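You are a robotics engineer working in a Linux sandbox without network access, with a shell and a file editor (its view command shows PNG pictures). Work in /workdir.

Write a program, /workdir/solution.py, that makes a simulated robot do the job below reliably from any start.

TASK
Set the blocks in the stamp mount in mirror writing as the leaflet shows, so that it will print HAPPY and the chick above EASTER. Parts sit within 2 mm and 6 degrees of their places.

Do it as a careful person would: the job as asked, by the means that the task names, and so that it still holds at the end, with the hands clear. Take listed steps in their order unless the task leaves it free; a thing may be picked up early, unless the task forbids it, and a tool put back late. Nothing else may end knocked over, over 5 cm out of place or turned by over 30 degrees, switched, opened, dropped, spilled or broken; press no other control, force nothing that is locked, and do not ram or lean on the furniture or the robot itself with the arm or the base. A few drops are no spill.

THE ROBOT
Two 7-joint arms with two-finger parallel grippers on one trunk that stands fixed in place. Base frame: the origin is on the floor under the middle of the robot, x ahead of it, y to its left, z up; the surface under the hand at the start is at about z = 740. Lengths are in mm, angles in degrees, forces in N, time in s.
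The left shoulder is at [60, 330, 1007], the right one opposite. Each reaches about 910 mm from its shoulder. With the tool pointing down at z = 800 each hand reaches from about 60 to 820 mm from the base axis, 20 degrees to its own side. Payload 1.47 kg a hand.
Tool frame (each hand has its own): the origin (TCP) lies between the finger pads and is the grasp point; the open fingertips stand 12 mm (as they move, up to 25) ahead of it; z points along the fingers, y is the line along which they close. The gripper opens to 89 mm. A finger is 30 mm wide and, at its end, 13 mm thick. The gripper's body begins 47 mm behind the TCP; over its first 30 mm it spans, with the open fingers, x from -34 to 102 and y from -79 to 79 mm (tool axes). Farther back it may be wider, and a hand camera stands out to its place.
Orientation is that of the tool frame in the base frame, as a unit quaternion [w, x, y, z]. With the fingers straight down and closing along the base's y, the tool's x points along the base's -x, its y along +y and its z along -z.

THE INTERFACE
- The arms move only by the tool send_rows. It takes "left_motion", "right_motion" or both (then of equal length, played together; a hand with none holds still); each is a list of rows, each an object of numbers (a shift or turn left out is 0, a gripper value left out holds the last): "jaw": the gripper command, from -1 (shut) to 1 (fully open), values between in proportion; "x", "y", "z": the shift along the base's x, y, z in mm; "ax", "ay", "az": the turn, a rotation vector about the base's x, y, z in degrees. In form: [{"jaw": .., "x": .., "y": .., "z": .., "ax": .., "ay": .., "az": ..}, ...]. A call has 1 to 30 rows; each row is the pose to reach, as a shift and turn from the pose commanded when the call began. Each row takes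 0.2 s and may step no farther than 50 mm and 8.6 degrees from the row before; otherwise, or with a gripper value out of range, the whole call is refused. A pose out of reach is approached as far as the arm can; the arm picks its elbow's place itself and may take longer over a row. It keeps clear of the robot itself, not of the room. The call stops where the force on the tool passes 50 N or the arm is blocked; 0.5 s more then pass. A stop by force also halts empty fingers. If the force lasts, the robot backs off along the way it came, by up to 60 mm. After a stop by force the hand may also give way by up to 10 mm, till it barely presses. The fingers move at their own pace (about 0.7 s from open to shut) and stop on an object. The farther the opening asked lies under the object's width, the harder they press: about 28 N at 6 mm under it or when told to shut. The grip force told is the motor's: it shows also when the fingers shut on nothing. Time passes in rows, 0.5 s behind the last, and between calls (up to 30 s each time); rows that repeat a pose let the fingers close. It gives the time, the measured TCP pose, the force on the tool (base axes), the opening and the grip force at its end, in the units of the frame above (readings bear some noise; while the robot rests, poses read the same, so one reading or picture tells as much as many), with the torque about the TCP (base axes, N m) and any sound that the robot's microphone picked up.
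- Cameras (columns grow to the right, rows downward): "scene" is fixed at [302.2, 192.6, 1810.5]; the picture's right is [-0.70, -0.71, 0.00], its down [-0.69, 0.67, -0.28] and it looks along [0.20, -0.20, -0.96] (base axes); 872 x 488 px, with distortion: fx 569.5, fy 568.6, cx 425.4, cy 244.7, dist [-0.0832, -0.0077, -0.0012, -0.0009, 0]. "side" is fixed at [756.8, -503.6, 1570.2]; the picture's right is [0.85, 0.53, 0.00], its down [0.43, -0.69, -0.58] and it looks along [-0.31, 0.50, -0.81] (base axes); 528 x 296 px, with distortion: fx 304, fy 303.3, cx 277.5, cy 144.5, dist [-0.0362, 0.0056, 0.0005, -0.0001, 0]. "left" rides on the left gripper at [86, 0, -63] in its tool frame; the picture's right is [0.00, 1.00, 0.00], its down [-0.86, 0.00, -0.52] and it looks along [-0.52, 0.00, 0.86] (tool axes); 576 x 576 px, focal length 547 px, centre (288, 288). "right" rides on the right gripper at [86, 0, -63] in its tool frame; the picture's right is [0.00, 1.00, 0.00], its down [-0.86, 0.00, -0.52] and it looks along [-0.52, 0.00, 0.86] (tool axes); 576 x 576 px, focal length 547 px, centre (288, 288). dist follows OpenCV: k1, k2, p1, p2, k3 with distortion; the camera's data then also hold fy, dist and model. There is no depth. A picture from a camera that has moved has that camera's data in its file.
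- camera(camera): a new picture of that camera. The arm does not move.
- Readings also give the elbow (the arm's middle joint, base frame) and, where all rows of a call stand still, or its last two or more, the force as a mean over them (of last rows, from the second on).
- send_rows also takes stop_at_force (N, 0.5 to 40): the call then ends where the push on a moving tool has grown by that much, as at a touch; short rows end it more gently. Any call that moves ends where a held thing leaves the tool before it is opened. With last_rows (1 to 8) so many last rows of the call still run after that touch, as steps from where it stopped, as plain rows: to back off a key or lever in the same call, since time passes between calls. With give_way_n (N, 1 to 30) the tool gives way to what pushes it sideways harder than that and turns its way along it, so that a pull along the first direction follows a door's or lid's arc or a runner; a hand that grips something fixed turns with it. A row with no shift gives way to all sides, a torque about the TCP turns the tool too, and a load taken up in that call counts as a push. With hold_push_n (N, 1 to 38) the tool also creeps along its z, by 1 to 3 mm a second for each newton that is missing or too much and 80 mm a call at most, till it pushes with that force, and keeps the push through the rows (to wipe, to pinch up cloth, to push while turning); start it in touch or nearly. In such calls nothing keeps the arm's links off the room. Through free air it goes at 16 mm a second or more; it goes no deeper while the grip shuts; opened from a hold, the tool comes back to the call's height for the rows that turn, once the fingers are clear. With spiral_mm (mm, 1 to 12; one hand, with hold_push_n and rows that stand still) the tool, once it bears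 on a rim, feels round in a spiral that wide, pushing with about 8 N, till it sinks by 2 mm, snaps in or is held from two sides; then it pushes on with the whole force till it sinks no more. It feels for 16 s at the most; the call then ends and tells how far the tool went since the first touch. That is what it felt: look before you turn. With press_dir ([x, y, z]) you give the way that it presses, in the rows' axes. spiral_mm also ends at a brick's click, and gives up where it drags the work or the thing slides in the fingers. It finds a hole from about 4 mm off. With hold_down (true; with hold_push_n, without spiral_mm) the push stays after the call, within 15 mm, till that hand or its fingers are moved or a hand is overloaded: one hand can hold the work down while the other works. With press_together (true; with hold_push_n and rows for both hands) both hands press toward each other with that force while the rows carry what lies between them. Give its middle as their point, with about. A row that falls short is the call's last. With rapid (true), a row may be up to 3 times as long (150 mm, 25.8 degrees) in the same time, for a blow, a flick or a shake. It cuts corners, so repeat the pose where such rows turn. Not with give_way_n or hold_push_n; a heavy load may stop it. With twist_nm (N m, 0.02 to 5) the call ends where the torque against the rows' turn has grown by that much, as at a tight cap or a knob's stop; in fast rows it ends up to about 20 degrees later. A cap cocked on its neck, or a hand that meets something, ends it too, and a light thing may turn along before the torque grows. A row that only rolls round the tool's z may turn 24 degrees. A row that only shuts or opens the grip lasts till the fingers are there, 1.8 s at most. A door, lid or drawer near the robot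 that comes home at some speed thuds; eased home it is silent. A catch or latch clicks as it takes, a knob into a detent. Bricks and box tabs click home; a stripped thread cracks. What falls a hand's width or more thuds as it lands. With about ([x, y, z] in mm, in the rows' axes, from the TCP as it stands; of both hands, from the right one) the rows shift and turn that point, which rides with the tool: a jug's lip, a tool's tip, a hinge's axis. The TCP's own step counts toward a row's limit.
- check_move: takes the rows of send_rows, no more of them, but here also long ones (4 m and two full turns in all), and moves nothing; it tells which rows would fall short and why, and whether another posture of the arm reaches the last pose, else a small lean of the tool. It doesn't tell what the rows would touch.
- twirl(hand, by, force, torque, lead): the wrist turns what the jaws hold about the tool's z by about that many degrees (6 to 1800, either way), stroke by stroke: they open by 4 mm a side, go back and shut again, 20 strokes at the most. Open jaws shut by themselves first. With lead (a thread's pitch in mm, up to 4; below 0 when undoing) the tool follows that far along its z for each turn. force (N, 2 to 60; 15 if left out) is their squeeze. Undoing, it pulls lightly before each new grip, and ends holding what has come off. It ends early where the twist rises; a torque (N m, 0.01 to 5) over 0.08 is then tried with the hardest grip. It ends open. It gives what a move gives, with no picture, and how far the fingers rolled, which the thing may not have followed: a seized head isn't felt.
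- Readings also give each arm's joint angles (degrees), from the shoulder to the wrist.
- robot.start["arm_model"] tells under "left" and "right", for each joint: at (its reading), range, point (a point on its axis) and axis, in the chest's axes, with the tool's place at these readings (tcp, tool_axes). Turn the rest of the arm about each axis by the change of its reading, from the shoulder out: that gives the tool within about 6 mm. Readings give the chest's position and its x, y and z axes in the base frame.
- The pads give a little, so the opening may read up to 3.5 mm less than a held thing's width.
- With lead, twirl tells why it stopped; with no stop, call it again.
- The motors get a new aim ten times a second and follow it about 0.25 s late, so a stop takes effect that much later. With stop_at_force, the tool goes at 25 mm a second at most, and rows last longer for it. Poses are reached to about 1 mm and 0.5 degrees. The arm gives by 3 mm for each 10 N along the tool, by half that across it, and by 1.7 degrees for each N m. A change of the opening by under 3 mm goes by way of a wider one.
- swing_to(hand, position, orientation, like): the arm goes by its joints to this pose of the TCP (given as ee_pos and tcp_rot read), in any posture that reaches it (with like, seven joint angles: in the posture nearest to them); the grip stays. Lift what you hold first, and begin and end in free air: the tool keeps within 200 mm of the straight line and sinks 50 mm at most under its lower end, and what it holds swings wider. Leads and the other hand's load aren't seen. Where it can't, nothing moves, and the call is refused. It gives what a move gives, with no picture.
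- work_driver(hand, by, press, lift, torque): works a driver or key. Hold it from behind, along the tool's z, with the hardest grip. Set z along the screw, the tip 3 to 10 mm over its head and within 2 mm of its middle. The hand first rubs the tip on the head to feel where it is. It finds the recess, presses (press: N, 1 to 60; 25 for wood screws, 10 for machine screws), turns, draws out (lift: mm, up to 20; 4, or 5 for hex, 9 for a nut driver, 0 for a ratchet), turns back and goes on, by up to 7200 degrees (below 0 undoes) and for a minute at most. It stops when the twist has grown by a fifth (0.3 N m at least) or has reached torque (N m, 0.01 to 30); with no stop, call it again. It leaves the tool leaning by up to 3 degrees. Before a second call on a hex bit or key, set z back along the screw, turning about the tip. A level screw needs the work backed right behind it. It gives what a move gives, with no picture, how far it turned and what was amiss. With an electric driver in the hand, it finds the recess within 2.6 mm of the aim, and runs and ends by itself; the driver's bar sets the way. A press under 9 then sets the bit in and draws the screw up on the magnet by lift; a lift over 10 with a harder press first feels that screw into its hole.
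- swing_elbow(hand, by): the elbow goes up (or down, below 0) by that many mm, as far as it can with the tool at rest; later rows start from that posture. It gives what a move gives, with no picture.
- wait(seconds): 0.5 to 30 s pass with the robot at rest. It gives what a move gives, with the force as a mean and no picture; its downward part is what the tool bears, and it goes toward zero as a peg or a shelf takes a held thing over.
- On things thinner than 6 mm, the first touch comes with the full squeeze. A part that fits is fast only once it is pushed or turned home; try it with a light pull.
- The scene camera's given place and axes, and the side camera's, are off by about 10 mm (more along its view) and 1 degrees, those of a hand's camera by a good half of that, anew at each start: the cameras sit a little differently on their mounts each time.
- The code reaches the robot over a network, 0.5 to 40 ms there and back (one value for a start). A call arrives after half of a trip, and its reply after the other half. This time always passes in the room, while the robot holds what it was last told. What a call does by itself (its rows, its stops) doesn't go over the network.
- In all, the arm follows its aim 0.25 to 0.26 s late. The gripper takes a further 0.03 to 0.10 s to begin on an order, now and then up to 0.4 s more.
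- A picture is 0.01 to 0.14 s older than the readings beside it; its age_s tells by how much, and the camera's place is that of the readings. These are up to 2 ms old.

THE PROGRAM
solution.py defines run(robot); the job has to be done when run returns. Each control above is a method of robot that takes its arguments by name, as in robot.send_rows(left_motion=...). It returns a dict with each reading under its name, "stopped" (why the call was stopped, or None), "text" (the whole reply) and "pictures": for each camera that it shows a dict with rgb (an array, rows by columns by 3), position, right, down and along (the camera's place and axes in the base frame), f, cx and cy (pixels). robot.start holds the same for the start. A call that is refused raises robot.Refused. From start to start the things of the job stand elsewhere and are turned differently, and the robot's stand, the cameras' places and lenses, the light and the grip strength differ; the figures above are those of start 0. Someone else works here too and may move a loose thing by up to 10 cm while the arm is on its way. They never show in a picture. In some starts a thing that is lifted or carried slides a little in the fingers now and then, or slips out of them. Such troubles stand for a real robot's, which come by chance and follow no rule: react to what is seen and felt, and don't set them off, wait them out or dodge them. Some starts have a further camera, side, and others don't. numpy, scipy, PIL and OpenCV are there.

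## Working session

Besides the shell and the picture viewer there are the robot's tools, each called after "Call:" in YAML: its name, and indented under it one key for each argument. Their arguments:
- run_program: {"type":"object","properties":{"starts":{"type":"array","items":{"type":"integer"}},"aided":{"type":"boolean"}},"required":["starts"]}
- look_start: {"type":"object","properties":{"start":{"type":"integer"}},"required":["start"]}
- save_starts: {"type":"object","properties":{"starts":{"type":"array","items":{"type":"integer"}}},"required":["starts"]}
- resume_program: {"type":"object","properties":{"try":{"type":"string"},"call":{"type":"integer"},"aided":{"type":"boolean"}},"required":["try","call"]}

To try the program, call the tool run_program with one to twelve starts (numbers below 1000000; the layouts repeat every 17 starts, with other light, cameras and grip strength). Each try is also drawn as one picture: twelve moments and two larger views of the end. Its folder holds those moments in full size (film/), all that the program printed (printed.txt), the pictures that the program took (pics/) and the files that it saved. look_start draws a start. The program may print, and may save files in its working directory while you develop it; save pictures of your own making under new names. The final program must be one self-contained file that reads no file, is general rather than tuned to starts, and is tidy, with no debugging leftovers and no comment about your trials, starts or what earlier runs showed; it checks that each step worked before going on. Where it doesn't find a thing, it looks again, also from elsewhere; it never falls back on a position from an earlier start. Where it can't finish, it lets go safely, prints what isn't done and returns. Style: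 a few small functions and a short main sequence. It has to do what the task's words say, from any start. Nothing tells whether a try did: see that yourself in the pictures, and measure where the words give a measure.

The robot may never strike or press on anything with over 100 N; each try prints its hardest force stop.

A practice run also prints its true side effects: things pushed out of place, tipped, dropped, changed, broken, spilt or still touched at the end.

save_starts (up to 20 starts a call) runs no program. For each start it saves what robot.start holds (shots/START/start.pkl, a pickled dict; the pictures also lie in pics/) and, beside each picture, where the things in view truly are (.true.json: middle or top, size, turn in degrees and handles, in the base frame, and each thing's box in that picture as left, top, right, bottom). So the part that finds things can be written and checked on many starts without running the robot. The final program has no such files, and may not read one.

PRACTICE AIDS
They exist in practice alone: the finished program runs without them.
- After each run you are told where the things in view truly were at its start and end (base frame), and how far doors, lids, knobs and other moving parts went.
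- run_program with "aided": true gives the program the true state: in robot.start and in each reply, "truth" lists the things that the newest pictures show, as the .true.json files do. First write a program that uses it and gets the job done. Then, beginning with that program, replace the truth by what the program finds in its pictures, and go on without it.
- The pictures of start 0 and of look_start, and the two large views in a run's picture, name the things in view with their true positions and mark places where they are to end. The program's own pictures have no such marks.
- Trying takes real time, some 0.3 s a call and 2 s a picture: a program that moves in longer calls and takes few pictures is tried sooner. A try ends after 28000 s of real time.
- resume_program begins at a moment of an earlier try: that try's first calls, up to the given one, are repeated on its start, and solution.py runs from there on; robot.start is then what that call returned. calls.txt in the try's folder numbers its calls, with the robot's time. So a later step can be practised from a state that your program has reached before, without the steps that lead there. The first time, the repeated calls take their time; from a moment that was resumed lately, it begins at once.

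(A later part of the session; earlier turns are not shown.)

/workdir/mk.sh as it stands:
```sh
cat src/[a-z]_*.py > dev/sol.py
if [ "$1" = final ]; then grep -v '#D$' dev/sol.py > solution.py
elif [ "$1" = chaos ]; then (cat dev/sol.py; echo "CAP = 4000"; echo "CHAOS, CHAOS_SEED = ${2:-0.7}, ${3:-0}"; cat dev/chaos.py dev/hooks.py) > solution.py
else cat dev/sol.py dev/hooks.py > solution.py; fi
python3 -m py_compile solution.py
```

```bash
cd /workdir && sh mk.sh chaos 0.55 7 && tail -n 3 solution.py
```

```text
        _p('cpu', round(_time.process_time() - t0), 'real', round(_time.time() - spy.t0), file=f); f.close()
        _pickle.dump(spy.log, open('log.pkl', 'wb'))
        _pickle.dump([(n, dict(mount=s.mount, leaflet=s.leaflet, filled=s.filled, loose=[(b.letter, b.pose, b.reach) for b in s.loose]), l, p, c) for n, s, l, p, c in _states], open('states.pkl', 'wb'))
```

Call:
run_program:
  starts: [28,20]
  aided: true

```text
start 28: the program ran to its end; ended at 745 s after 508 calls; force stops 0; side effects: none; picture: runs/023_start28/film.png
truly, at the start (base frame, mm): letter block middle [721.0, -300.0, 764.0], turned -11.0 degrees; letter block middle [428.0, 283.0, 764.0], turned 102.0 degrees; letter block middle [432.0, 1.0, 764.0], turned -54.0 degrees; letter block middle [621.0, 287.0, 764.0], turned 151.0 degrees; letter block middle [463.0, -127.0, 764.0], turned 169.0 degrees; chick picture block middle [705.0, 303.0, 764.0], turned 37.0 degrees; letter block middle [601.0, -297.0, 764.0], turned -4.0 degrees; letter block middle [603.0, 142.0, 764.0], turned 160.0 degrees; letter block middle [572.0, -232.0, 764.0], turned -99.0 degrees; letter block middle [494.0, 152.0, 764.0], turned 84.0 degrees; letter block middle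 [433.0, -285.0, 764.0], turned -27.0 degrees; letter block middle [418.0, 104.0, 764.0], turned 113.0 degrees; stamp mount middle [550.0, -25.0, 767.0], turned -90.0 degrees; stamp parts board middle [580.0, -25.0, 748.0], turned -90.0 degrees
truly, at the end (base frame, mm): letter block middle [577.0, -92.0, 789.0], turned -90.0 degrees; letter block middle [577.0, -65.0, 789.0], turned -89.0 degrees; letter block middle [577.0, -39.0, 789.0], turned -90.0 degrees; letter block middle [577.0, -11.0, 789.0], turned -90.0 degrees; letter block middle [577.0, 16.0, 789.0], turned -89.0 degrees; chick picture block middle [577.0, 43.0, 789.0], turned -91.0 degrees; letter block middle [525.0, -92.0, 789.0], turned -90.0 degrees; letter block middle [526.0, -65.0, 789.0], turned -90.0 degrees; letter block middle [526.0, -39.0, 789.0], turned 90.0 degrees; letter block middle [525.0, -11.0, 789.0], turned -90.0 degrees; letter block middle [525.0, 15.0, 789.0], turned -90.0 degrees; letter block middle [525.0, 43.0, 789.0], turned -90.0 degrees; blue t-shirt middle [511.0, -738.0, 763.0]
All twelve blocks are set.

start 20: the program ran to its end; ended at 1323 s after 939 calls; force stops 0; side effects: none; picture: runs/023_start20/film.png
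truly, at the start (base frame, mm): letter block middle [572.0, 137.0, 764.0], turned -127.0 degrees; letter block middle [351.0, 300.0, 764.0], turned -171.0 degrees; letter block middle [454.0, -206.0, 764.0], turned -74.0 degrees; letter block middle [554.0, 360.0, 764.0], turned 73.0 degrees; letter block middle [264.0, 62.0, 764.0], turned 129.0 degrees; chick picture block middle [361.0, 397.0, 764.0], turned -1.0 degrees; letter block middle [379.0, -226.0, 764.0], turned -175.0 degrees; letter block middle [291.0, 241.0, 764.0], turned -44.0 degrees; letter block middle [261.0, -57.0, 764.0], turned -50.0 degrees; letter block middle [473.0, 410.0, 764.0], turned -105.0 degrees; letter block middle [249.0, -1.0, 760.0], turned -133.0 degrees; letter block middle [243.0, 353.0, 756.0], turned -180.0 degrees; stamp mount middle [400.0, 75.0, 767.0], turned -90.0 degrees; stamp parts board middle [430.0, 75.0, 748.0], turned -90.0 degrees; stamp leaflet middle [767.0, 120.0, 873.0], turned -93.0 degrees
truly, at the end (base frame, mm): letter block middle [427.0, 8.0, 789.0], turned -91.0 degrees; letter block middle [427.0, 35.0, 789.0], turned -90.0 degrees; letter block middle [427.0, 61.0, 789.0], turned -90.0 degrees; letter block middle [428.0, 88.0, 789.0], turned -90.0 degrees; letter block middle [428.0, 115.0, 789.0], turned -89.0 degrees; chick picture block middle [428.0, 142.0, 789.0], turned -91.0 degrees; letter block middle [375.0, 8.0, 789.0], turned -91.0 degrees; letter block middle [375.0, 35.0, 789.0], turned -91.0 degrees; letter block middle [375.0, 62.0, 789.0], turned -90.0 degrees; letter block middle [376.0, 89.0, 789.0], turned -90.0 degrees; letter block middle [173.0, -47.0, 56.0], turned -176.0 degrees; letter block middle [375.0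, 142.0, 789.0], turned -90.0 degrees; blue t-shirt middle [360.0, -638.0, 763.0]; checked napkin middle [565.0, -601.0, 755.0]; stamp mount middle [400.0, 75.0, 767.0], turned -90.0 degrees
Not set: E (pocket 11)
```

```bash
cd /workdir && grep -E "CHAOS|Trying|by colour|set down|cost" runs/023_start28/debug.txt | cut -c1-170 | head -50; echo; grep -E "CHAOS|Trying|by colour|set down|cost" runs/023_start20/debug.txt | cut -c1-170
```

```text
[72] H 0 right [ 720.82 -299.81  762.82] -11 0 cost 0.5 0.0 direct True [ 7.8 44.6 -7.9 70.6  6.  65.4 10.3]
[95] A 1 left [427.71 282.9  762.82] 102 0 cost 1.0 0.4 direct True [ -9.2  -9.7  17.2 146.6   4.2  42.6 -73.2]
[117] P 2 left [621.13 287.1  762.82] 151 0 cost 1.0 0.4 direct True [-18.7  27.   26.7 102.4 -14.7  54.2 -14.9]
[124] CHAOS P [590.7  64.5 860.3] ([593.0, 99.0, 764.0], -142.0, 0)
[124] Trying again, as P was dropped on purpose.
[132] P 2 left [432.05   0.75 762.82] -54 0 cost 1.6 0.4 direct True [  0.2  16.7  43.2 120.1 -15.1  48.7  -1.8]
[152] P 3 left [593.65  99.02 762.82] -142 0 cost 26.7 13.2 direct False [ -6.3  32.4  35.9  97.7 -22.2  57.  -29.6]
[156]    set down [650.73 214.9  762.33] 150.01772028337155 0.0 179.8098388078292
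[170] P 3 left [648.01 216.57 762.82] -135 0 cost 1.1 0.4 direct True [ -24.    40.3   45.1   91.1  -31.2   61.9 -105.3]
[177] CHAOS P [585.1  18.7 859.2] ([620.0, 99.0, 758.0], -94.0, 90)
[177] Trying again, as P was dropped on purpose.
[203]    by colour P [619.75  97.89 757.01] 0.87 (array([619.6 ,  97.75, 758.04]), 90)
[209] P 3 left [619.6   97.75 758.32] -2 90 cost 17.5 3.9 direct False [ 9.4 31.7  0.3 97.7 37.2 55.1 69.7]
[213]    set down [650.73 214.9  762.33] -119.98193675825358 0.0 135.18024868056762
[227] P 3 left [648.6  210.6  762.82] -120 0 cost 1.2 0.4 direct True [12.3 31.5 -1.3 92.2  0.7 56.6 71. ]
[251] Y 4 right [ 462.81 -126.67  762.82] 169 0 cost 3.4 0.4 direct True [-22.1   8.   48.9 130.2  -8.6  44.8  43.8]
[258] CHAOS Y [529.7 -44.2 860.3] ([514.0, -67.0, 802.0], -148.0, 0)
[258] Trying again, as Y was dropped on purpose.
[265] Y 4 right [513.8  -66.95 800.82] -148 0 cost 1.4 0.4 direct True [-19.   24.5  54.9 109.4 -23.2  58.1  14. ]
[289] chick 5 left [705.03 303.25 762.82] 37 0 cost 1.0 0.4 direct True [-3.9 40.   9.1 78.3 -6.6 62.1 43. ]
[314] E 6 right [ 600.89 -296.6   762.82] -4 0 cost 0.5 0.0 direct True [-12.7  21.4  17.8 109.1  -8.3  50.6  13. ]
[321] CHAOS E [525.  -93.1 860.7] ([608.0, -162.0, 764.0], 88.0, 0)
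[321] Trying again, as E was dropped on purpose.
[330] E 6 right [ 607.56 -162.24  762.82] 88 0 cost 0.8 0.0 direct True [ -8.4  29.8  30.   99.8 -17.6  55.3 -60.4]
[355] A 7 left [603.09 142.32 762.82] 160 0 cost 1.3 0.4 direct True [ -1.1  29.   23.7  98.8 -13.9  55.1   8.6]
[362] CHAOS A [530.6 -47.5 858.3] ([541.0, -21.0, 802.0], -115.0, 0)
[362] Trying again, as A was dropped on purpose.
[371] A 7 right [540.36 -20.93 800.82] -115 0 cost 5.3 2.0 direct True [ 16.6  24.3  19.   97.9  -8.9  59.2 -26.3]
[392] S 8 right [ 572.08 -231.75  762.82] 81 0 cost 1.1 0.4 direct True [ -4.4  17.8  16.  113.8  -6.2  49.4 -65.4]
[417] T 9 left [493.95 151.94 762.82] 84 0 cost 1.3 0.4 direct True [  0.8   8.9  22.1 126.4  -4.4  45.4 -70.1]
[425] CHAOS T [522.5   4.  859.8] ([519.0, 14.0, 802.0], -119.0, 0)
[425] Trying again, as T was dropped on purpose.
[433] T 9 left [518.59  13.79 800.82] -119 0 cost 1.6 0.4 direct True [  4.8  23.6  33.9 102.2 -15.2  58.8 -74.2]
[456] E 10 right [ 432.98 -284.75  762.82] -26 0 cost 1.0 0.4 direct True [-33.2 -11.4  40.5 145.6  10.5  43.7  25.3]
[480] R 11 left [418.02 103.81 762.82] 113 0 cost 1.4 0.4 direct True [ -6.9   1.4  39.4 135.4  -1.5  43.7 -33.3]

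[72] H 0 left [571.99 136.94 763.15] -127 0 cost 0.9 0.0 direct True [   4.9   22.3   17.3  107.5   -8.1   51.3 -101. ]
[92] A 1 left [291.03 240.85 763.15] -43 0 cost 1.1 0.4 direct True [ 11.9 -38.6  10.7 168.7   8.5  50.  -28.9]
[99] CHAOS A [351.9 152.9 860.7] ([281.0, 243.0, 761.0], -175.0, 90)
[99] Trying again, as A was dropped on purpose.
[148]    by colour A [280.96 239.88 758.02] 0.85 (array([281.23, 242.26, 761.5 ]), 90)
[152] A 1 left [350.94 299.91 763.15] -171 0 cost 1.0 0.4 direct True [  8.6 -25.1  -3.  160.2  -1.6  44.9  15.9]
[173] P 2 left [553.97 360.02 763.15] 73 0 cost 0.9 0.4 direct True [ -8.4  12.8   5.5 120.2  -1.6  47.2  70.8]
[180] CHAOS P [473.2 173.8 861.1] ([488.0, 196.0, 764.0], -18.0, 0)
[180] Trying again, as P was dropped on purpose.
[190] P 2 right [ 454.08 -206.21  763.15] -74 0 cost 1.2 0.4 direct True [  0.3  -1.3  17.4 138.1   0.5  43.1 -89.2]
[215] P 3 left [488.03 196.3  763.15] -18 0 cost 3.3 2.4 direct True [-16.6   5.7  34.2 131.   -4.3  44.6   3. ]
[237] Y 4 left [263.93  61.95 763.15] 130 0 cost 1.5 0.4 direct True [  0.4 -23.9  53.2 151.   26.4  47.1 -17.6]
[244] CHAOS Y [395.2 107.3 861.3] ([387.0, 79.0, 796.0], -66.0, 90)
[244] Trying again, as Y was dropped on purpose.
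[272]    by colour Y [387.33  79.14 796.65] 0.8 (array([387.78,  79.52, 796.32]), 90)
[276] Y 4 left [387.78  79.52 796.65] 113 90 cost 16.0 3.0 direct False [ 17.4 -14.7  36.8 150.4 -33.9  37.  -81. ]
[280]    set down [380.97 254.91 763.31] 60.023674725088334 0.0 134.91330597936536
[282] Trying again, as Y slipped out of the fingers.
[308]    by colour Y [371.97 218.91 757.81] 0.78 (array([369.84, 215.04, 764.12]), 179)
[314] Y 4 left [369.84 215.04 764.55] 62 180 cost 33.7 3.0 direct False [ -8.   -1.4   5.6 141.5  30.1  59.9  39.6]
[318]    set down [470.93 314.95 758.65] -119.97632527491169 90.00000000000001 135.0012554558246
[352]    by colour Y [469.93 309.95 757.65] 0.8 (array([471.9 , 313.91, 758.35]), 90)
[358] Y 4 left [471.9  313.91 758.65] -32 90 cost 15.5 3.0 direct False [-13.8  19.3   0.1 114.6  22.6  69.5  33.9]
[362]    set down [470.94 314.95 763.15] -119.97632527491169 0.0 135.1027505079307
[374] Y 4 left [468.92 309.92 763.15] -120 0 cost 1.0 0.4 direct True [ -4.6  -1.7   6.  138.3   0.5  43.2  61.1]
[395] chick 5 left [361.19 396.97 763.15] -1 0 cost 0.8 0.4 direct True [  0.8 -23.5 -14.4 158.4  -8.1  45.   -8.1]
[402] CHAOS chick [421.8 166.5 861.8] ([416.0, 194.0, 764.0], -72.0, 0)
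[402] Trying again, as chick was dropped on purpose.
[410] chick 5 left [415.65 193.84 763.15] -71 0 cost 1.6 0.9 direct True [ 24.4  -7.9  -4.4 145.4  -0.6  42.3 -50.7]
[434] E 6 right [ 379.14 -226.19  763.15] -175 0 cost 0.7 0.0 direct True [-24.  -22.4  43.1 152.8  21.3  45.6  -2.6]
[461] A 7 left [281.23 242.26 761.65] -174 90 cost 16.1 3.4 direct False [-25.3 -40.7  11.1 174.2  43.1  61.2  51.8]
[465]    set down [290.97 254.88 763.5 ] -119.97632527491169 0.0 135.14653891544262
[477] A 7 left [288.19 248.86 763.15] 151 0 cost 1.1 0.4 direct True [ 40.9 -41.2 -25.8 167.7 -21.   52.6   4.2]
[484] CHAOS A [327.7 155.9 861. ] ([318.0, 178.0, 764.0], -175.0, 0)
[484] Trying again, as A was dropped on purpose.
[491] A 7 left [318.36 178.38 763.15] -174 0 cost 4.0 0.0 direct True [ 41.3 -24.6 -11.6 159.5  -6.6  44.9  40.7]
[514] S 8 right [261.35 -57.23 763.15] 130 0 cost 1.5 0.4 direct True [ 13.9 -19.9  41.2 151.9  18.8  44.8 -90.3]
[538] T 9 left [473.19 410.07 763.15] -106 0 cost 0.8 0.4 direct True [ -10.5    0.2   -0.7  136.     0.4   43.8 -116.7]
[562] E 10 left [249.48  -1.16 759.86] -134 23 cost 1.6 0.4 direct True [ 26.9 -20.   46.9 157.5 -10.6  28.1 -54.1]
[569] CHAOS E [375.1 118.7 859.9] ([173.0, -47.0, 56.0], -176.0, 90)
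[569] Trying again, as E was dropped on purpose.
[819] R 11 left [243.06 353.1  755.15] -180 0 cost 0.4 0.0 direct True [-19.1 -61.3  15.8 179.6  15.9  61.9 -18.7]
[826] CHAOS R [377.7 143.5 858.1] ([357.0, 167.0, 802.0], -101.0, 0)
[826] Trying again, as R was dropped on purpose.
[914] R 11 left [357.33 166.92 801.15] -101 0 cost 0.8 0.0 direct True [ 10.5 -20.7  18.2 149.    8.3  51.1 101.2]
```

```bash
cd /workdir && sh mk.sh final && cp -r src src_v8 && cp solution.py dev/final_024.py && wc -l solution.py && awk 'length>120' solution.py | wc -l; grep -n "print(" solution.py; grep -nE "truth|open\(|pickle|VERBOSE|#D" solution.py; python3 -m pyflakes solution.py 2>&1 | head; diff dev/final_020.py solution.py; ls runs | sed 's/.*_start//' | sort -n | uniq | tr '\n' ' '
```

```text
1671 solution.py
0
1650:            print(f"Trying again, as {trouble}.")
1671:        print("Not set: " + ", ".join(undone) if undone else "All twelve blocks are set.")
python3.13: No module named pyflakes
45a46
> DAZZLING = 232  # from this brightness on, any warm colour looks like wood
63c64,65
< TRIES, STEPS = 12, 90  # how often one pocket is tried, and after how many steps all stops
---
> TRIES, SEARCHES = 12, 3  # how often one pocket is tried, and the same blocks are searched for in vain
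> STEPS = 90  # after so many steps all stops
524c526
<     """For each colour, the letter of the block that it is likest, or "wood" or "white"."""
---
>     """For each colour, the letter of the block that it is likest, or "wood", "white" or "dazzle"."""
526c528,529
<     return names[hues.query(view.hues(colours))[1]]
---
>     found = names[hues.query(view.hues(colours))[1]]
>     return np.where((found == "wood") & (colours.max(axis=-1) > DAZZLING), "dazzle", found)
530c533
<     """1 where a point shows in this block's colour, -1 in another, 0 if hidden or on a face."""
---
>     """1 where a point shows in this block's colour, -1 in another, 0 if hidden, dazzling or on a face."""
536c539
<     votes[seen] = np.where(names == letter, 1, np.where(np.isin(names, ("white", "T")), 0, -1))
---
>     votes[seen] = np.where(names == letter, 1, np.where(np.isin(names, ("white", "T", "dazzle")), 0, -1))
575d577
<         seen = view.holds(pixels, 1) & view.sees(ahead, obstacles + view.hand).reshape(180, 180)
576a579
>         seen = view.holds(pixels, 1) & view.sees(ahead, obstacles + view.hand).reshape(180, 180) & (names != "dazzle")
1201a1205,1211
>     @functools.cached_property
>     def rest_cost(self):
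>         """The cost of setting the block down: more if its face stays low or the hand meets the board first."""
>         pose = shift(z=BOARD_LEVEL + height_of(self.rest.settled)) @ self.rest.released @ self.tool
>         room = clearance(pose, hand_boxes(self.span + 10), [(shift(*BOARD[0]), BOARD[1])])
>         return 12 + 0.2 * tilt(self.rest.settled) + 2 * max(1 - room, 0)
> 
1246c1256
<             options = [Plan(cost + 12 + 0.2 * tilt(grasp.rest.settled), arm, grasp, None)]
---
>             options = [Plan(cost + grasp.rest_cost, arm, grasp, None)]
1260c1270
<     obstacles, choices = scene.obstacles(), []
---
>     obstacles, choices = scene.obstacles()[2:], []  # all but the table and the board
1263c1273
<         room = clearance(spot @ shift(z=60), [(np.eye(4), np.array([1, 1, 60]))], obstacles[2:])
---
>         room = clearance(spot @ shift(z=60), [(np.eye(4), np.array([1, 1, 60]))], obstacles)
1620c1630
<     elif scene.missing() and tries["vain searches"] < 3:
---
>     elif scene.missing() and tries[tuple(scene.missing())] < SEARCHES:
1622c1632
<         tries["vain searches"] += bool(scene.missing())
---
>         tries[tuple(scene.missing())] += 1
0 1 2 3 4 5 6 7 8 9 10 11 12 13 14 15 16 17 18 19 20 21 22 23 24 25 26 27 28 29 30 31 32 33 34 35 39 43 1006 1010 2026 
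```

Call:
run_program:
  starts: [36,37,38,40,41,42,44,45,46,47,48,49]

```text
start 36: the program ran to its end; ended at 510 s after 371 calls; force stops 0; side effects: none; picture: runs/024_start36/film.png
truly, at the start (base frame, mm): letter block middle [358.0, -166.0, 764.0], turned 2.0 degrees; letter block middle [564.0, 218.0, 764.0], turned -7.0 degrees; letter block middle [519.0, -365.0, 764.0], turned -59.0 degrees; letter block middle [631.0, 37.0, 764.0], turned 168.0 degrees; letter block middle [542.0, -104.0, 764.0], turned 128.0 degrees; chick picture block middle [502.0, 262.0, 764.0], turned 66.0 degrees; letter block middle [552.0, -281.0, 764.0], turned -90.0 degrees; letter block middle [421.0, 63.0, 764.0], turned -88.0 degrees; letter block middle [328.0, -368.0, 764.0], turned 9.0 degrees; letter block middle [470.0, 73.0, 764.0], turned -100.0 degrees; letter block middle [601.0, -342.0, 764.0], turned -70.0 degrees; letter block middle [610.0, -93.0, 764.0], turned -82.0 degrees; stamp mount middle [450.0, -75.0, 767.0], turned -90.0 degrees; stamp parts board middle [480.0, -75.0, 748.0], turned -90.0 degrees
truly, at the end (base frame, mm): letter block middle [477.0, -142.0, 789.0], turned 90.0 degrees; letter block middle [477.0, -115.0, 789.0], turned -90.0 degrees; letter block middle [477.0, -88.0, 789.0], turned -90.0 degrees; letter block middle [477.0, -61.0, 789.0], turned -90.0 degrees; letter block middle [477.0, -35.0, 789.0], turned -90.0 degrees; chick picture block middle [477.0, -7.0, 789.0], turned -90.0 degrees; letter block middle [425.0, -34.0, 789.0], turned -89.0 degrees; letter block middle [425.0, -116.0, 789.0], turned -90.0 degrees; letter block middle [425.0, -89.0, 789.0], turned -90.0 degrees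; letter block middle [425.0, -62.0, 789.0], turned -90.0 degrees; letter block middle [425.0, -143.0, 789.0], turned -90.0 degrees; letter block middle [425.0, -7.0, 789.0], turned -89.0 degrees; blue t-shirt middle [411.0, -788.0, 763.0]
Trying again, as H is not between the fingers.
All twelve blocks are set.

start 37: the program ran to its end; ended at 516 s after 360 calls; force stops 0; side effects: none; picture: runs/024_start37/film.png
truly, at the start (base frame, mm): letter block middle [572.0, 137.0, 764.0], turned -127.0 degrees; letter block middle [351.0, 300.0, 764.0], turned -171.0 degrees; letter block middle [454.0, -206.0, 764.0], turned -74.0 degrees; letter block middle [554.0, 360.0, 764.0], turned 73.0 degrees; letter block middle [264.0, 62.0, 764.0], turned 129.0 degrees; chick picture block middle [361.0, 397.0, 764.0], turned -1.0 degrees; letter block middle [379.0, -226.0, 764.0], turned -175.0 degrees; letter block middle [291.0, 241.0, 764.0], turned -44.0 degrees; letter block middle [261.0, -57.0, 764.0], turned -50.0 degrees; letter block middle [473.0, 410.0, 764.0], turned -105.0 degrees; letter block middle [249.0, -1.0, 760.0], turned -133.0 degrees; letter block middle [243.0, 353.0, 756.0], turned -180.0 degrees; stamp mount middle [400.0, 75.0, 767.0], turned -90.0 degrees; stamp parts board middle [430.0, 75.0, 748.0], turned -90.0 degrees; stamp leaflet middle [767.0, 120.0, 873.0], turned -93.0 degrees
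truly, at the end (base frame, mm): letter block middle [427.0, 8.0, 789.0], turned 89.0 degrees; letter block middle [428.0, 34.0, 789.0], turned -90.0 degrees; letter block middle [427.0, 89.0, 789.0], turned -90.0 degrees; letter block middle [428.0, 61.0, 789.0], turned -90.0 degrees; letter block middle [428.0, 116.0, 789.0], turned -91.0 degrees; chick picture block middle [428.0, 142.0, 789.0], turned -91.0 degrees; letter block middle [376.0, 8.0, 789.0], turned -90.0 degrees; letter block middle [375.0, 35.0, 789.0], turned -90.0 degrees; letter block middle [376.0, 62.0, 789.0], turned -89.0 degrees; letter block middle [375.0, 88.0, 789.0], turned -90.0 degrees; letter block middle [375.0, 116.0, 789.0], turned -90.0 degrees; letter block middle [375.0, 143.0, 789.0], turned -90.0 degrees; blue t-shirt middle [360.0, -638.0, 763.0]; checked napkin middle [565.0, -601.0, 755.0]; stamp mount middle [401.0, 75.0, 767.0], turned -90.0 degrees
All twelve blocks are set.

start 38: the program ran to its end; ended at 474 s after 351 calls; force stops 0; side effects: none; picture: runs/024_start38/film.png
truly, at the start (base frame, mm): letter block middle [457.0, -362.0, 764.0], turned 24.0 degrees; letter block middle [561.0, 67.0, 764.0], turned -26.0 degrees; letter block middle [533.0, -34.0, 764.0], turned 53.0 degrees; letter block middle [271.0, 239.0, 764.0], turned -124.0 degrees; letter block middle [278.0, -268.0, 764.0], turned -128.0 degrees; chick picture block middle [472.0, 297.0, 764.0], turned -18.0 degrees; letter block middle [507.0, -344.0, 764.0], turned -7.0 degrees; letter block middle [351.0, 178.0, 764.0], turned -36.0 degrees; letter block middle [516.0, -204.0, 764.0], turned -79.0 degrees; letter block middle [505.0, -92.0, 764.0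], turned 145.0 degrees; letter block middle [573.0, -106.0, 764.0], turned 46.0 degrees; letter block middle [374.0, 300.0, 764.0], turned -41.0 degrees; stamp mount middle [400.0, -25.0, 767.0], turned -90.0 degrees; stamp parts board middle [430.0, -25.0, 748.0], turned -90.0 degrees
truly, at the end (base frame, mm): letter block middle [427.0, -92.0, 789.0], turned 90.0 degrees; letter block middle [375.0, -65.0, 789.0], turned -90.0 degrees; letter block middle [427.0, -12.0, 789.0], turned -89.0 degrees; letter block middle [426.0, -39.0, 789.0], turned -90.0 degrees; letter block middle [426.0, 16.0, 789.0], turned -90.0 degrees; chick picture block middle [427.0, 43.0, 789.0], turned -91.0 degrees; letter block middle [375.0, -92.0, 789.0], turned -89.0 degrees; letter block middle [427.0, -65.0, 789.0], turned -90.0 degrees; letter block middle [375.0, -39.0, 789.0], turned 90.0 degrees; letter block middle [375.0, -11.0, 789.0], turned -89.0 degrees; letter block middle [374.0, 15.0, 789.0], turned -89.0 degrees; letter block middle [374.0, 43.0, 789.0], turned -90.0 degrees; blue t-shirt middle [361.0, -738.0, 763.0]; checked napkin middle [565.0, -701.0, 755.0]
All twelve blocks are set.

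start 40: the program ran to its end; ended at 523 s after 394 calls; force stops 0; side effects: none; picture: runs/024_start40/film.png
truly, at the start (base frame, mm): letter block middle [536.0, -151.0, 764.0], turned 37.0 degrees; letter block middle [534.0, 263.0, 764.0], turned 91.0 degrees; letter block middle [532.0, -247.0, 764.0], turned -134.0 degrees; letter block middle [242.0, 110.0, 756.0], turned 168.0 degrees; letter block middle [383.0, -200.0, 764.0], turned -62.0 degrees; chick picture block middle [349.0, 77.0, 764.0], turned 23.0 degrees; letter block middle [564.0, -29.0, 764.0], turned -92.0 degrees; letter block middle [274.0, 57.0, 764.0], turned -138.0 degrees; letter block middle [244.0, -78.0, 759.0], turned 106.0 degrees; letter block middle [543.0, 43.0, 764.0], turned 4.0 degrees; letter block middle [592.0, -170.0, 764.0], turned -1.0 degrees; letter block middle [276.0, -178.0, 764.0], turned -175.0 degrees; stamp mount middle [400.0, -75.0, 767.0], turned -90.0 degrees; stamp parts board middle [430.0, -75.0, 748.0], turned -90.0 degrees; stamp leaflet middle [744.0, -116.0, 873.0], turned -93.0 degrees
truly, at the end (base frame, mm): letter block middle [427.0, -142.0, 789.0], turned 90.0 degrees; letter block middle [427.0, -115.0, 789.0], turned -90.0 degrees; letter block middle [427.0, -88.0, 789.0], turned -90.0 degrees; letter block middle [427.0, -61.0, 789.0], turned -90.0 degrees; letter block middle [427.0, -34.0, 789.0], turned -90.0 degrees; chick picture block middle [427.0, -7.0, 789.0], turned -91.0 degrees; letter block middle [375.0, -142.0, 789.0], turned -90.0 degrees; letter block middle [375.0, -115.0, 789.0], turned -89.0 degrees; letter block middle [375.0, -88.0, 789.0], turned -89.0 degrees; letter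 block middle [375.0, -61.0, 789.0], turned -90.0 degrees; letter block middle [375.0, -34.0, 789.0], turned -90.0 degrees; letter block middle [375.0, -7.0, 789.0], turned -90.0 degrees; blue t-shirt middle [361.0, -788.0, 763.0]; stamp mount middle [400.0, -74.0, 767.0], turned -90.0 degrees
Trying again, as P slipped out of the fingers.
Trying again, as chick is not between the fingers.
All twelve blocks are set.

start 41: the program ran to its end; ended at 502 s after 363 calls; force stops 0; side effects: none; picture: runs/024_start41/film.png
truly, at the start (base frame, mm): letter block middle [549.0, -363.0, 764.0], turned -167.0 degrees; letter block middle [501.0, -137.0, 764.0], turned 135.0 degrees; letter block middle [466.0, -223.0, 764.0], turned 1.0 degrees; letter block middle [471.0, 269.0, 764.0], turned 11.0 degrees; letter block middle [271.0, 54.0, 764.0], turned -103.0 degrees; chick picture block middle [503.0, 3.0, 764.0], turned -50.0 degrees; letter block middle [592.0, -11.0, 764.0], turned -151.0 degrees; letter block middle [503.0, 214.0, 764.0], turned 51.0 degrees; letter block middle [487.0, -308.0, 764.0], turned 3.0 degrees; letter block middle [557.0, 126.0, 764.0], turned 162.0 degrees; letter block middle [371.0, -354.0, 764.0], turned 36.0 degrees; letter block middle [620.0, 80.0, 756.0], turned 81.0 degrees; stamp mount middle [400.0, -75.0, 767.0], turned -90.0 degrees; stamp parts board middle [430.0, -75.0, 748.0], turned -90.0 degrees; stamp leaflet middle [752.0, -20.0, 873.0], turned -88.0 degrees
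truly, at the end (base frame, mm): letter block middle [428.0, -143.0, 789.0], turned 90.0 degrees; letter block middle [427.0, -115.0, 789.0], turned -90.0 degrees; letter block middle [427.0, -89.0, 789.0], turned -90.0 degrees; letter block middle [428.0, -62.0, 789.0], turned -90.0 degrees; letter block middle [428.0, -34.0, 789.0], turned -90.0 degrees; chick picture block middle [427.0, -8.0, 789.0], turned -90.0 degrees; letter block middle [376.0, -35.0, 789.0], turned -90.0 degrees; letter block middle [375.0, -115.0, 789.0], turned -90.0 degrees; letter block middle [375.0, -89.0, 789.0], turned -91.0 degrees; letter block middle [376.0, -61.0, 789.0], turned -90.0 degrees; letter block middle [376.0, -143.0, 789.0], turned -90.0 degrees; letter block middle [375.0, -7.0, 789.0], turned -89.0 degrees; blue t-shirt middle [361.0, -788.0, 763.0]; stamp mount middle [400.0, -75.0, 767.0], turned -90.0 degrees
All twelve blocks are set.

start 42: the program ran to its end; ended at 533 s after 384 calls; force stops 0; side effects: none; picture: runs/024_start42/film.png
truly, at the start (base frame, mm): letter block middle [437.0, -292.0, 764.0], turned 86.0 degrees; letter block middle [582.0, 325.0, 764.0], turned -98.0 degrees; letter block middle [381.0, -255.0, 764.0], turned -36.0 degrees; letter block middle [464.0, 374.0, 764.0], turned 136.0 degrees; letter block middle [497.0, -172.0, 764.0], turned -37.0 degrees; chick picture block middle [693.0, 73.0, 764.0], turned -60.0 degrees; letter block middle [532.0, -301.0, 764.0], turned -144.0 degrees; letter block middle [382.0, 169.0, 764.0], turned -165.0 degrees; letter block middle [386.0, -88.0, 764.0], turned -178.0 degrees; letter block middle [470.0, 176.0, 764.0], turned -170.0 degrees; letter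 block middle [481.0, -109.0, 764.0], turned -164.0 degrees; letter block middle [560.0, -143.0, 764.0], turned -59.0 degrees; stamp mount middle [500.0, 25.0, 767.0], turned -90.0 degrees; stamp parts board middle [530.0, 25.0, 748.0], turned -90.0 degrees
truly, at the end (base frame, mm): letter block middle [527.0, -42.0, 789.0], turned 90.0 degrees; letter block middle [527.0, -15.0, 789.0], turned -91.0 degrees; letter block middle [527.0, 39.0, 789.0], turned -91.0 degrees; letter block middle [527.0, 12.0, 789.0], turned -90.0 degrees; letter block middle [527.0, 66.0, 789.0], turned -90.0 degrees; chick picture block middle [527.0, 92.0, 789.0], turned -90.0 degrees; letter block middle [475.0, -42.0, 789.0], turned -90.0 degrees; letter block middle [475.0, -15.0, 789.0], turned -90.0 degrees; letter block middle [475.0, 12.0, 789.0], turned 91.0 degrees; letter block middle [475.0, 39.0, 789.0], turned -90.0 degrees; letter block middle [475.0, 66.0, 789.0], turned -90.0 degrees; letter block middle [475.0, 93.0, 789.0], turned -90.0 degrees; blue t-shirt middle [461.0, -688.0, 763.0]
Trying again, as chick is not held as it should be.
Trying again, as E is not between the fingers.
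All twelve blocks are set.

start 44: the program ran to its end; ended at 501 s after 363 calls; force stops 0; side effects: none; picture: runs/024_start44/film.png
truly, at the start (base frame, mm): letter block middle [368.0, 19.0, 764.0], turned 16.0 degrees; letter block middle [392.0, 103.0, 764.0], turned -130.0 degrees; letter block middle [591.0, -331.0, 764.0], turned -1.0 degrees; letter block middle [626.0, 41.0, 764.0], turned -120.0 degrees; letter block middle [383.0, -311.0, 764.0], turned -156.0 degrees; chick picture block middle [393.0, -51.0, 764.0], turned 11.0 degrees; letter block middle [516.0, -424.0, 764.0], turned 141.0 degrees; letter block middle [427.0, 228.0, 764.0], turned 162.0 degrees; letter block middle [688.0, -307.0, 764.0], turned -29.0 degrees; letter block middle [367.0, 247.0, 764.0], turned -40.0 degrees; letter block middle [531.0, -205.0, 764.0], turned -63.0 degrees; letter block middle [507.0, 259.0, 764.0], turned -57.0 degrees; stamp mount middle [500.0, -75.0, 767.0], turned -90.0 degrees; stamp parts board middle [530.0, -75.0, 748.0], turned -90.0 degrees
truly, at the end (base frame, mm): letter block middle [527.0, -143.0, 789.0], turned 90.0 degrees; letter block middle [476.0, -116.0, 789.0], turned -91.0 degrees; letter block middle [527.0, -89.0, 789.0], turned -90.0 degrees; letter block middle [528.0, -62.0, 789.0], turned -90.0 degrees; letter block middle [528.0, -34.0, 789.0], turned -90.0 degrees; chick picture block middle [528.0, -8.0, 789.0], turned -90.0 degrees; letter block middle [475.0, -143.0, 789.0], turned -91.0 degrees; letter block middle [527.0, -116.0, 789.0], turned -90.0 degrees; letter block middle [475.0, -88.0, 789.0], turned 90.0 degrees; letter block middle [476.0, -62.0, 789.0],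 turned -90.0 degrees; letter block middle [476.0, -34.0, 789.0], turned -90.0 degrees; letter block middle [476.0, -8.0, 789.0], turned -90.0 degrees; blue t-shirt middle [461.0, -788.0, 763.0]
All twelve blocks are set.

start 45: the program ran to its end; ended at 580 s after 388 calls; force stops 0; side effects: none; picture: runs/024_start45/film.png
truly, at the start (base frame, mm): letter block middle [721.0, -300.0, 764.0], turned -11.0 degrees; letter block middle [428.0, 283.0, 764.0], turned 102.0 degrees; letter block middle [432.0, 1.0, 764.0], turned -54.0 degrees; letter block middle [621.0, 287.0, 764.0], turned 151.0 degrees; letter block middle [463.0, -127.0, 764.0], turned 169.0 degrees; chick picture block middle [705.0, 303.0, 764.0], turned 37.0 degrees; letter block middle [601.0, -297.0, 764.0], turned -4.0 degrees; letter block middle [603.0, 142.0, 764.0], turned 160.0 degrees; letter block middle [572.0, -232.0, 764.0], turned -99.0 degrees; letter block middle [494.0, 152.0, 764.0], turned 84.0 degrees; letter block middle [433.0, -285.0, 764.0], turned -27.0 degrees; letter block middle [418.0, 104.0, 764.0], turned 113.0 degrees; stamp mount middle [550.0, -25.0, 767.0], turned -90.0 degrees; stamp parts board middle [580.0, -25.0, 748.0], turned -90.0 degrees
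truly, at the end (base frame, mm): letter block middle [577.0, -92.0, 789.0], turned 90.0 degrees; letter block middle [577.0, -65.0, 789.0], turned -89.0 degrees; letter block middle [577.0, -11.0, 789.0], turned -91.0 degrees; letter block middle [577.0, -38.0, 789.0], turned -90.0 degrees; letter block middle [577.0, 16.0, 789.0], turned -90.0 degrees; chick picture block middle [577.0, 43.0, 789.0], turned -90.0 degrees; letter block middle [526.0, -92.0, 789.0], turned -90.0 degrees; letter block middle [525.0, -66.0, 789.0], turned -90.0 degrees; letter block middle [525.0, -39.0, 789.0], turned 90.0 degrees; letter block middle [525.0, -12.0, 789.0], turned -90.0 degrees; letter block middle [525.0, 15.0, 789.0], turned -90.0 degrees; letter block middle [525.0, 43.0, 789.0], turned -90.0 degrees; blue t-shirt middle [511.0, -738.0, 763.0]
Trying again, as H is not between the fingers.
Trying again, as H slipped out of the fingers.
All twelve blocks are set.

start 46: the program ran to its end; ended at 547 s after 384 calls; force stops 0; side effects: none; picture: runs/024_start46/film.png
truly, at the start (base frame, mm): letter block middle [598.0, 100.0, 764.0], turned -121.0 degrees; letter block middle [660.0, 281.0, 764.0], turned 145.0 degrees; letter block middle [716.0, -113.0, 764.0], turned -60.0 degrees; letter block middle [554.0, 280.0, 764.0], turned -179.0 degrees; letter block middle [704.0, -338.0, 764.0], turned 42.0 degrees; chick picture block middle [609.0, 212.0, 764.0], turned -19.0 degrees; letter block middle [522.0, -284.0, 764.0], turned 118.0 degrees; letter block middle [532.0, -151.0, 764.0], turned 71.0 degrees; letter block middle [661.0, -141.0, 764.0], turned -44.0 degrees; letter block middle [465.0, 162.0, 764.0], turned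 -71.0 degrees; letter block middle [656.0, -219.0, 764.0], turned 7.0 degrees; letter block middle [691.0, -3.0, 764.0], turned -114.0 degrees; stamp mount middle [550.0, -25.0, 767.0], turned -90.0 degrees; stamp parts board middle [580.0, -25.0, 748.0], turned -90.0 degrees
truly, at the end (base frame, mm): letter block middle [578.0, -93.0, 789.0], turned -90.0 degrees; letter block middle [578.0, -66.0, 789.0], turned -90.0 degrees; letter block middle [577.0, -12.0, 789.0], turned -90.0 degrees; letter block middle [577.0, -39.0, 789.0], turned -89.0 degrees; letter block middle [577.0, 15.0, 789.0], turned -90.0 degrees; chick picture block middle [577.0, 42.0, 789.0], turned -91.0 degrees; letter block middle [526.0, -93.0, 789.0], turned -90.0 degrees; letter block middle [525.0, -66.0, 789.0], turned -90.0 degrees; letter block middle [525.0, -39.0, 789.0], turned 90.0 degrees; letter block middle [525.0, -13.0, 789.0], turned -90.0 degrees; letter block middle [525.0, 14.0, 789.0], turned -90.0 degrees; letter block middle [525.0, 42.0, 789.0], turned -90.0 degrees; blue t-shirt middle [511.0, -738.0, 763.0]
Trying again, as E slipped out of the fingers.
Trying again, as E has slid too far in the fingers.
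All twelve blocks are set.

start 47: the program ran to its end; ended at 551 s after 388 calls; force stops 0; side effects: none; picture: runs/024_start47/film.png
truly, at the start (base frame, mm): letter block middle [328.0, -6.0, 764.0], turned 159.0 degrees; letter block middle [584.0, 376.0, 764.0], turned -39.0 degrees; letter block middle [384.0, -51.0, 764.0], turned -1.0 degrees; letter block middle [625.0, 285.0, 764.0], turned -71.0 degrees; letter block middle [338.0, 250.0, 764.0], turned 131.0 degrees; chick picture block middle [324.0, 99.0, 764.0], turned -9.0 degrees; letter block middle [608.0, 124.0, 764.0], turned -29.0 degrees; letter block middle [543.0, 131.0, 764.0], turned 34.0 degrees; letter block middle [616.0, -62.0, 764.0], turned -169.0 degrees; letter block middle [325.0, 345.0, 764.0], turned -80.0 degrees; letter block middle [542.0, -44.0, 764.0], turned -59.0 degrees; letter block middle [539.0, 303.0, 764.0], turned 77.0 degrees; stamp mount middle [450.0, 75.0, 767.0], turned -90.0 degrees; stamp parts board middle [480.0, 75.0, 748.0], turned -90.0 degrees; stamp leaflet middle [819.0, -12.0, 873.0], turned -92.0 degrees
truly, at the end (base frame, mm): letter block middle [477.0, 7.0, 789.0], turned -90.0 degrees; letter block middle [477.0, 34.0, 789.0], turned -90.0 degrees; letter block middle [477.0, 89.0, 789.0], turned -90.0 degrees; letter block middle [477.0, 61.0, 789.0], turned -89.0 degrees; letter block middle [477.0, 115.0, 789.0], turned -90.0 degrees; chick picture block middle [477.0, 143.0, 789.0], turned -90.0 degrees; letter block middle [425.0, 8.0, 789.0], turned -90.0 degrees; letter block middle [425.0, 35.0, 789.0], turned -90.0 degrees; letter block middle [425.0, 62.0, 789.0], turned -90.0 degrees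; letter block middle [425.0, 88.0, 789.0], turned -90.0 degrees; letter block middle [425.0, 115.0, 789.0], turned -89.0 degrees; letter block middle [425.0, 142.0, 789.0], turned -90.0 degrees; blue t-shirt middle [411.0, -638.0, 763.0]; checked napkin middle [615.0, -601.0, 755.0]
Trying again, as A is not between the fingers.
All twelve blocks are set.

start 48: the program ran to its end; ended at 485 s after 357 calls; force stops 0; side effects: none; picture: runs/024_start48/film.png
truly, at the start (base frame, mm): letter block middle [620.0, -129.0, 764.0], turned 87.0 degrees; letter block middle [586.0, 45.0, 764.0], turned 107.0 degrees; letter block middle [366.0, -424.0, 764.0], turned -156.0 degrees; letter block middle [572.0, 88.0, 764.0], turned -119.0 degrees; letter block middle [361.0, -258.0, 764.0], turned -97.0 degrees; chick picture block middle [398.0, -113.0, 764.0], turned -115.0 degrees; letter block middle [671.0, -432.0, 764.0], turned -155.0 degrees; letter block middle [414.0, 4.0, 764.0], turned 40.0 degrees; letter block middle [617.0, -434.0, 764.0], turned 60.0 degrees; letter block middle [627.0, 92.0, 764.0], turned -4.0 degrees; letter block middle [667.0, -346.0, 764.0], turned 69.0 degrees; letter block middle [682.0, 126.0, 764.0], turned 13.0 degrees; stamp mount middle [500.0, -125.0, 767.0], turned -90.0 degrees; stamp parts board middle [530.0, -125.0, 748.0], turned -90.0 degrees
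truly, at the end (base frame, mm): letter block middle [528.0, -193.0, 789.0], turned -91.0 degrees; letter block middle [528.0, -165.0, 789.0], turned -90.0 degrees; letter block middle [528.0, -138.0, 789.0], turned -90.0 degrees; letter block middle [528.0, -112.0, 789.0], turned -90.0 degrees; letter block middle [528.0, -84.0, 789.0], turned -90.0 degrees; chick picture block middle [528.0, -57.0, 789.0], turned -89.0 degrees; letter block middle [475.0, -192.0, 789.0], turned -90.0 degrees; letter block middle [476.0, -166.0, 789.0], turned -89.0 degrees; letter block middle [476.0, -138.0, 789.0], turned -90.0 degrees; letter block middle [476.0, -112.0, 789.0], turned -90.0 degrees; letter block middle [475.0, -85.0, 789.0], turned -90.0 degrees; letter block middle [476.0, -58.0, 789.0], turned -91.0 degrees; stamp mount middle [501.0, -125.0, 767.0], turned -90.0 degrees
All twelve blocks are set.

start 49: the program ran to its end; ended at 499 s after 356 calls; force stops 0; side effects: none; picture: runs/024_start49/film.png
truly, at the start (base frame, mm): letter block middle [579.0, -160.0, 764.0], turned 97.0 degrees; letter block middle [472.0, 229.0, 764.0], turned 172.0 degrees; letter block middle [340.0, -22.0, 764.0], turned -95.0 degrees; letter block middle [333.0, 21.0, 764.0], turned 115.0 degrees; letter block middle [532.0, -408.0, 764.0], turned -99.0 degrees; chick picture block middle [600.0, -215.0, 764.0], turned -2.0 degrees; letter block middle [584.0, -366.0, 764.0], turned -42.0 degrees; letter block middle [332.0, -112.0, 764.0], turned 131.0 degrees; letter block middle [431.0, -392.0, 764.0], turned -108.0 degrees; letter block middle [342.0, 202.0, 764.0], turned 150.0 degrees; letter block middle [445.0, -281.0, 764.0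], turned -10.0 degrees; letter block middle [592.0, 152.0, 764.0], turned 180.0 degrees; stamp mount middle [450.0, -75.0, 767.0], turned -90.0 degrees; stamp parts board middle [480.0, -75.0, 748.0], turned -90.0 degrees; stamp leaflet middle [827.0, -21.0, 873.0], turned -92.0 degrees
truly, at the end (base frame, mm): letter block middle [477.0, -145.0, 789.0], turned 90.0 degrees; letter block middle [425.0, -118.0, 789.0], turned -89.0 degrees; letter block middle [477.0, -64.0, 789.0], turned -90.0 degrees; letter block middle [477.0, -91.0, 789.0], turned -90.0 degrees; letter block middle [476.0, -37.0, 789.0], turned -90.0 degrees; chick picture block middle [476.0, -10.0, 789.0], turned -90.0 degrees; letter block middle [425.0, -145.0, 789.0], turned -90.0 degrees; letter block middle [477.0, -118.0, 789.0], turned -90.0 degrees; letter block middle [425.0, -91.0, 789.0], turned 90.0 degrees; letter block middle [424.0, -65.0, 789.0], turned -89.0 degrees; letter block middle [424.0, -37.0, 789.0], turned -88.0 degrees; letter block middle [424.0, -10.0, 789.0], turned -90.0 degrees; blue t-shirt middle [411.0, -788.0, 763.0]
All twelve blocks are set.
```

View /workdir/runs/024_start49/film.png

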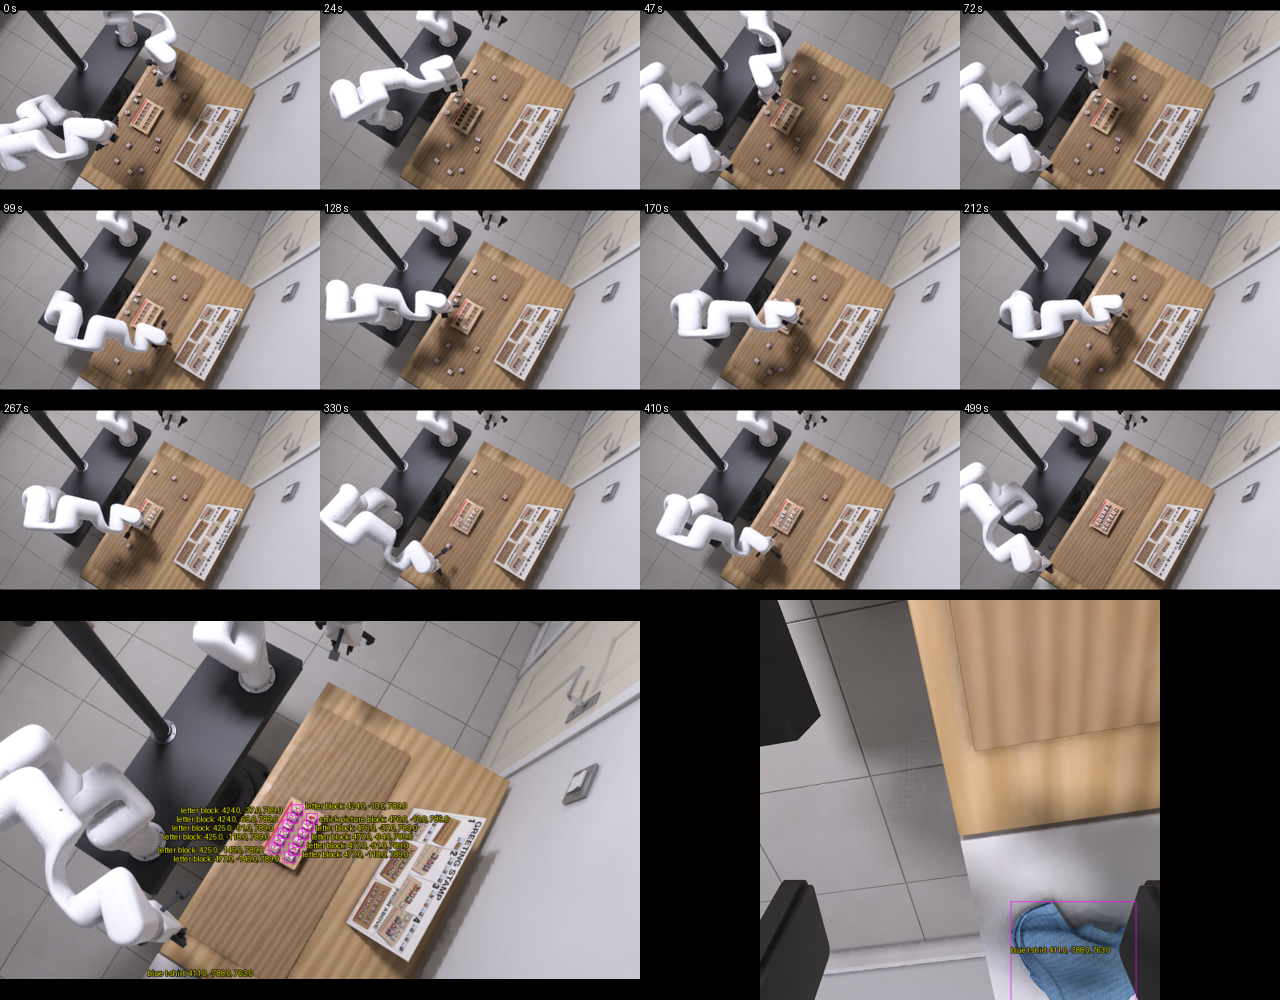

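```bash
cd /workdir && ls runs/024_start49 runs/024_start49/film; cat dev/fl.py; grep -nE "hold_push|spiral" runs/024_start49/calls.txt | cut -c1-200; head -c 600 runs/024_start49/calls.txt; for d in runs/024_*; do echo $d $(grep -c hold_push $d/calls.txt) $(grep -c spiral $d/calls.txt); done
```

```text
runs/024_start49:
calls.txt
film
film.png
pics
printed.txt
solution.py

runs/024_start49/film:
00_0s.png
01_24s.png
02_47s.png
03_72s.png
04_99s.png
05_128s.png
06_170s.png
07_212s.png
08_267s.png
09_330s.png
10_410s.png
11_499s.png
"""Views of a final-build run, from its pictures alone."""
import glob, os, json, pickle, cv2, numpy as np
def files(run):
    fs=sorted((f for f in glob.glob(f'{run}/pics/*.png') if not os.path.basename(f).startswith('000_')), key=lambda f:int(os.path.basename(f).split('_')[0]))
    cams=[int(l.split()[0]) for l in open(run+'/calls.txt') if l.split()[-1]=='camera']
    return dict(zip(cams,fs))
def raw(S,f,err=None,cast=None,gap=89):
    p=json.load(open(f[:-4]+'.json')); p['rgb']=cv2.imread(f)[...,::-1].copy()
    axes=np.array([p[k] for k in ('right','down','along')]).T@S.CAMERA_AXES.T
    tcp=np.array(p['position'])-axes@S.CAMERA_AT
    v=S.View(p,tcp,gap,np.r_[np.zeros(6),.3] if err is None else err,np.zeros(2) if cast is None else cast); v.file=f
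    return v
side=lambda f:'left' if 'left' in f else 'right'
def load(run,S):
    F=files(run); c=run+'/cal.pkl'
    if not os.path.exists(c):
        ns=list(F)[:17]; own={}
        for s in ('right','left'):
            vs=[raw(S,F[n]) for n in ns if side(F[n])==s][:8]
            vs=vs[1:8] if s=='right' else vs[:7]
            sg=[(v,S.find_mount(v,S.MOUNT_OUTLINE)) for v in vs]; sg=[x for x in sg if x[1] is not None]
            (e,),m,_=S.calibrate([sg]); sg=[]
            for v in vs:
                v.correct(e); p,su=S.fit_pose(v,m,lambda*_:S.MOUNT_OUTLINE,(8,4,2,1.5),[3,3,3,.3,.3,1])
                if su>.6: sg.append((v,p))
            own[s]=sg
        es,m,mis=S.calibrate(list(own.values()))
        pickle.dump((dict(zip(own,es)),{s:S.colour_cast([v for v,_ in own[s]],m) for s in own},m),open(c,'wb'))
    err,cast,m=pickle.load(open(c,'rb'))
    return F,(lambda n,gap=89: raw(S,F[n],err[side(F[n])],cast[side(F[n])],gap)),m,cast
1 2.2 s send_rows
2 4.2 s swing_to
3 7.1 s send_rows
4 8.6 s swing_to
5 12.4 s send_rows
6 13.4 s wait
7 13.4 s camera
8 14.6 s send_rows
9 15.6 s wait
10 15.7 s camera
11 17.0 s send_rows
12 18.0 s wait
13 18.0 s camera
14 20.6 s send_rows
15 21.6 s wait
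16 21.6 s camera
17 23.8 s send_rows
18 24.8 s wait
19 24.8 s camera
20 27.8 s send_rows
21 28.8 s wait
22 28.8 s camera
23 30.6 s send_rows
24 31.6 s wait
25 31.6 s camera
26 33.2 s send_rows
27 34.2 s wait
28 34.2 s camera
29 38.1 s send_rows
30 41.6 s swing_to
31 45.7 s send_rows
32 46.7 s wait
33 46.7 s camera
34 48.1 s send_rows
35 49.1 runs/024_start36 0 0
runs/024_start37 0 0
runs/024_start38 0 0
runs/024_start40 0 0
runs/024_start41 0 0
runs/024_start42 0 0
runs/024_start44 0 0
runs/024_start45 0 0
runs/024_start46 0 0
runs/024_start47 0 0
runs/024_start48 0 0
runs/024_start49 0 0
```

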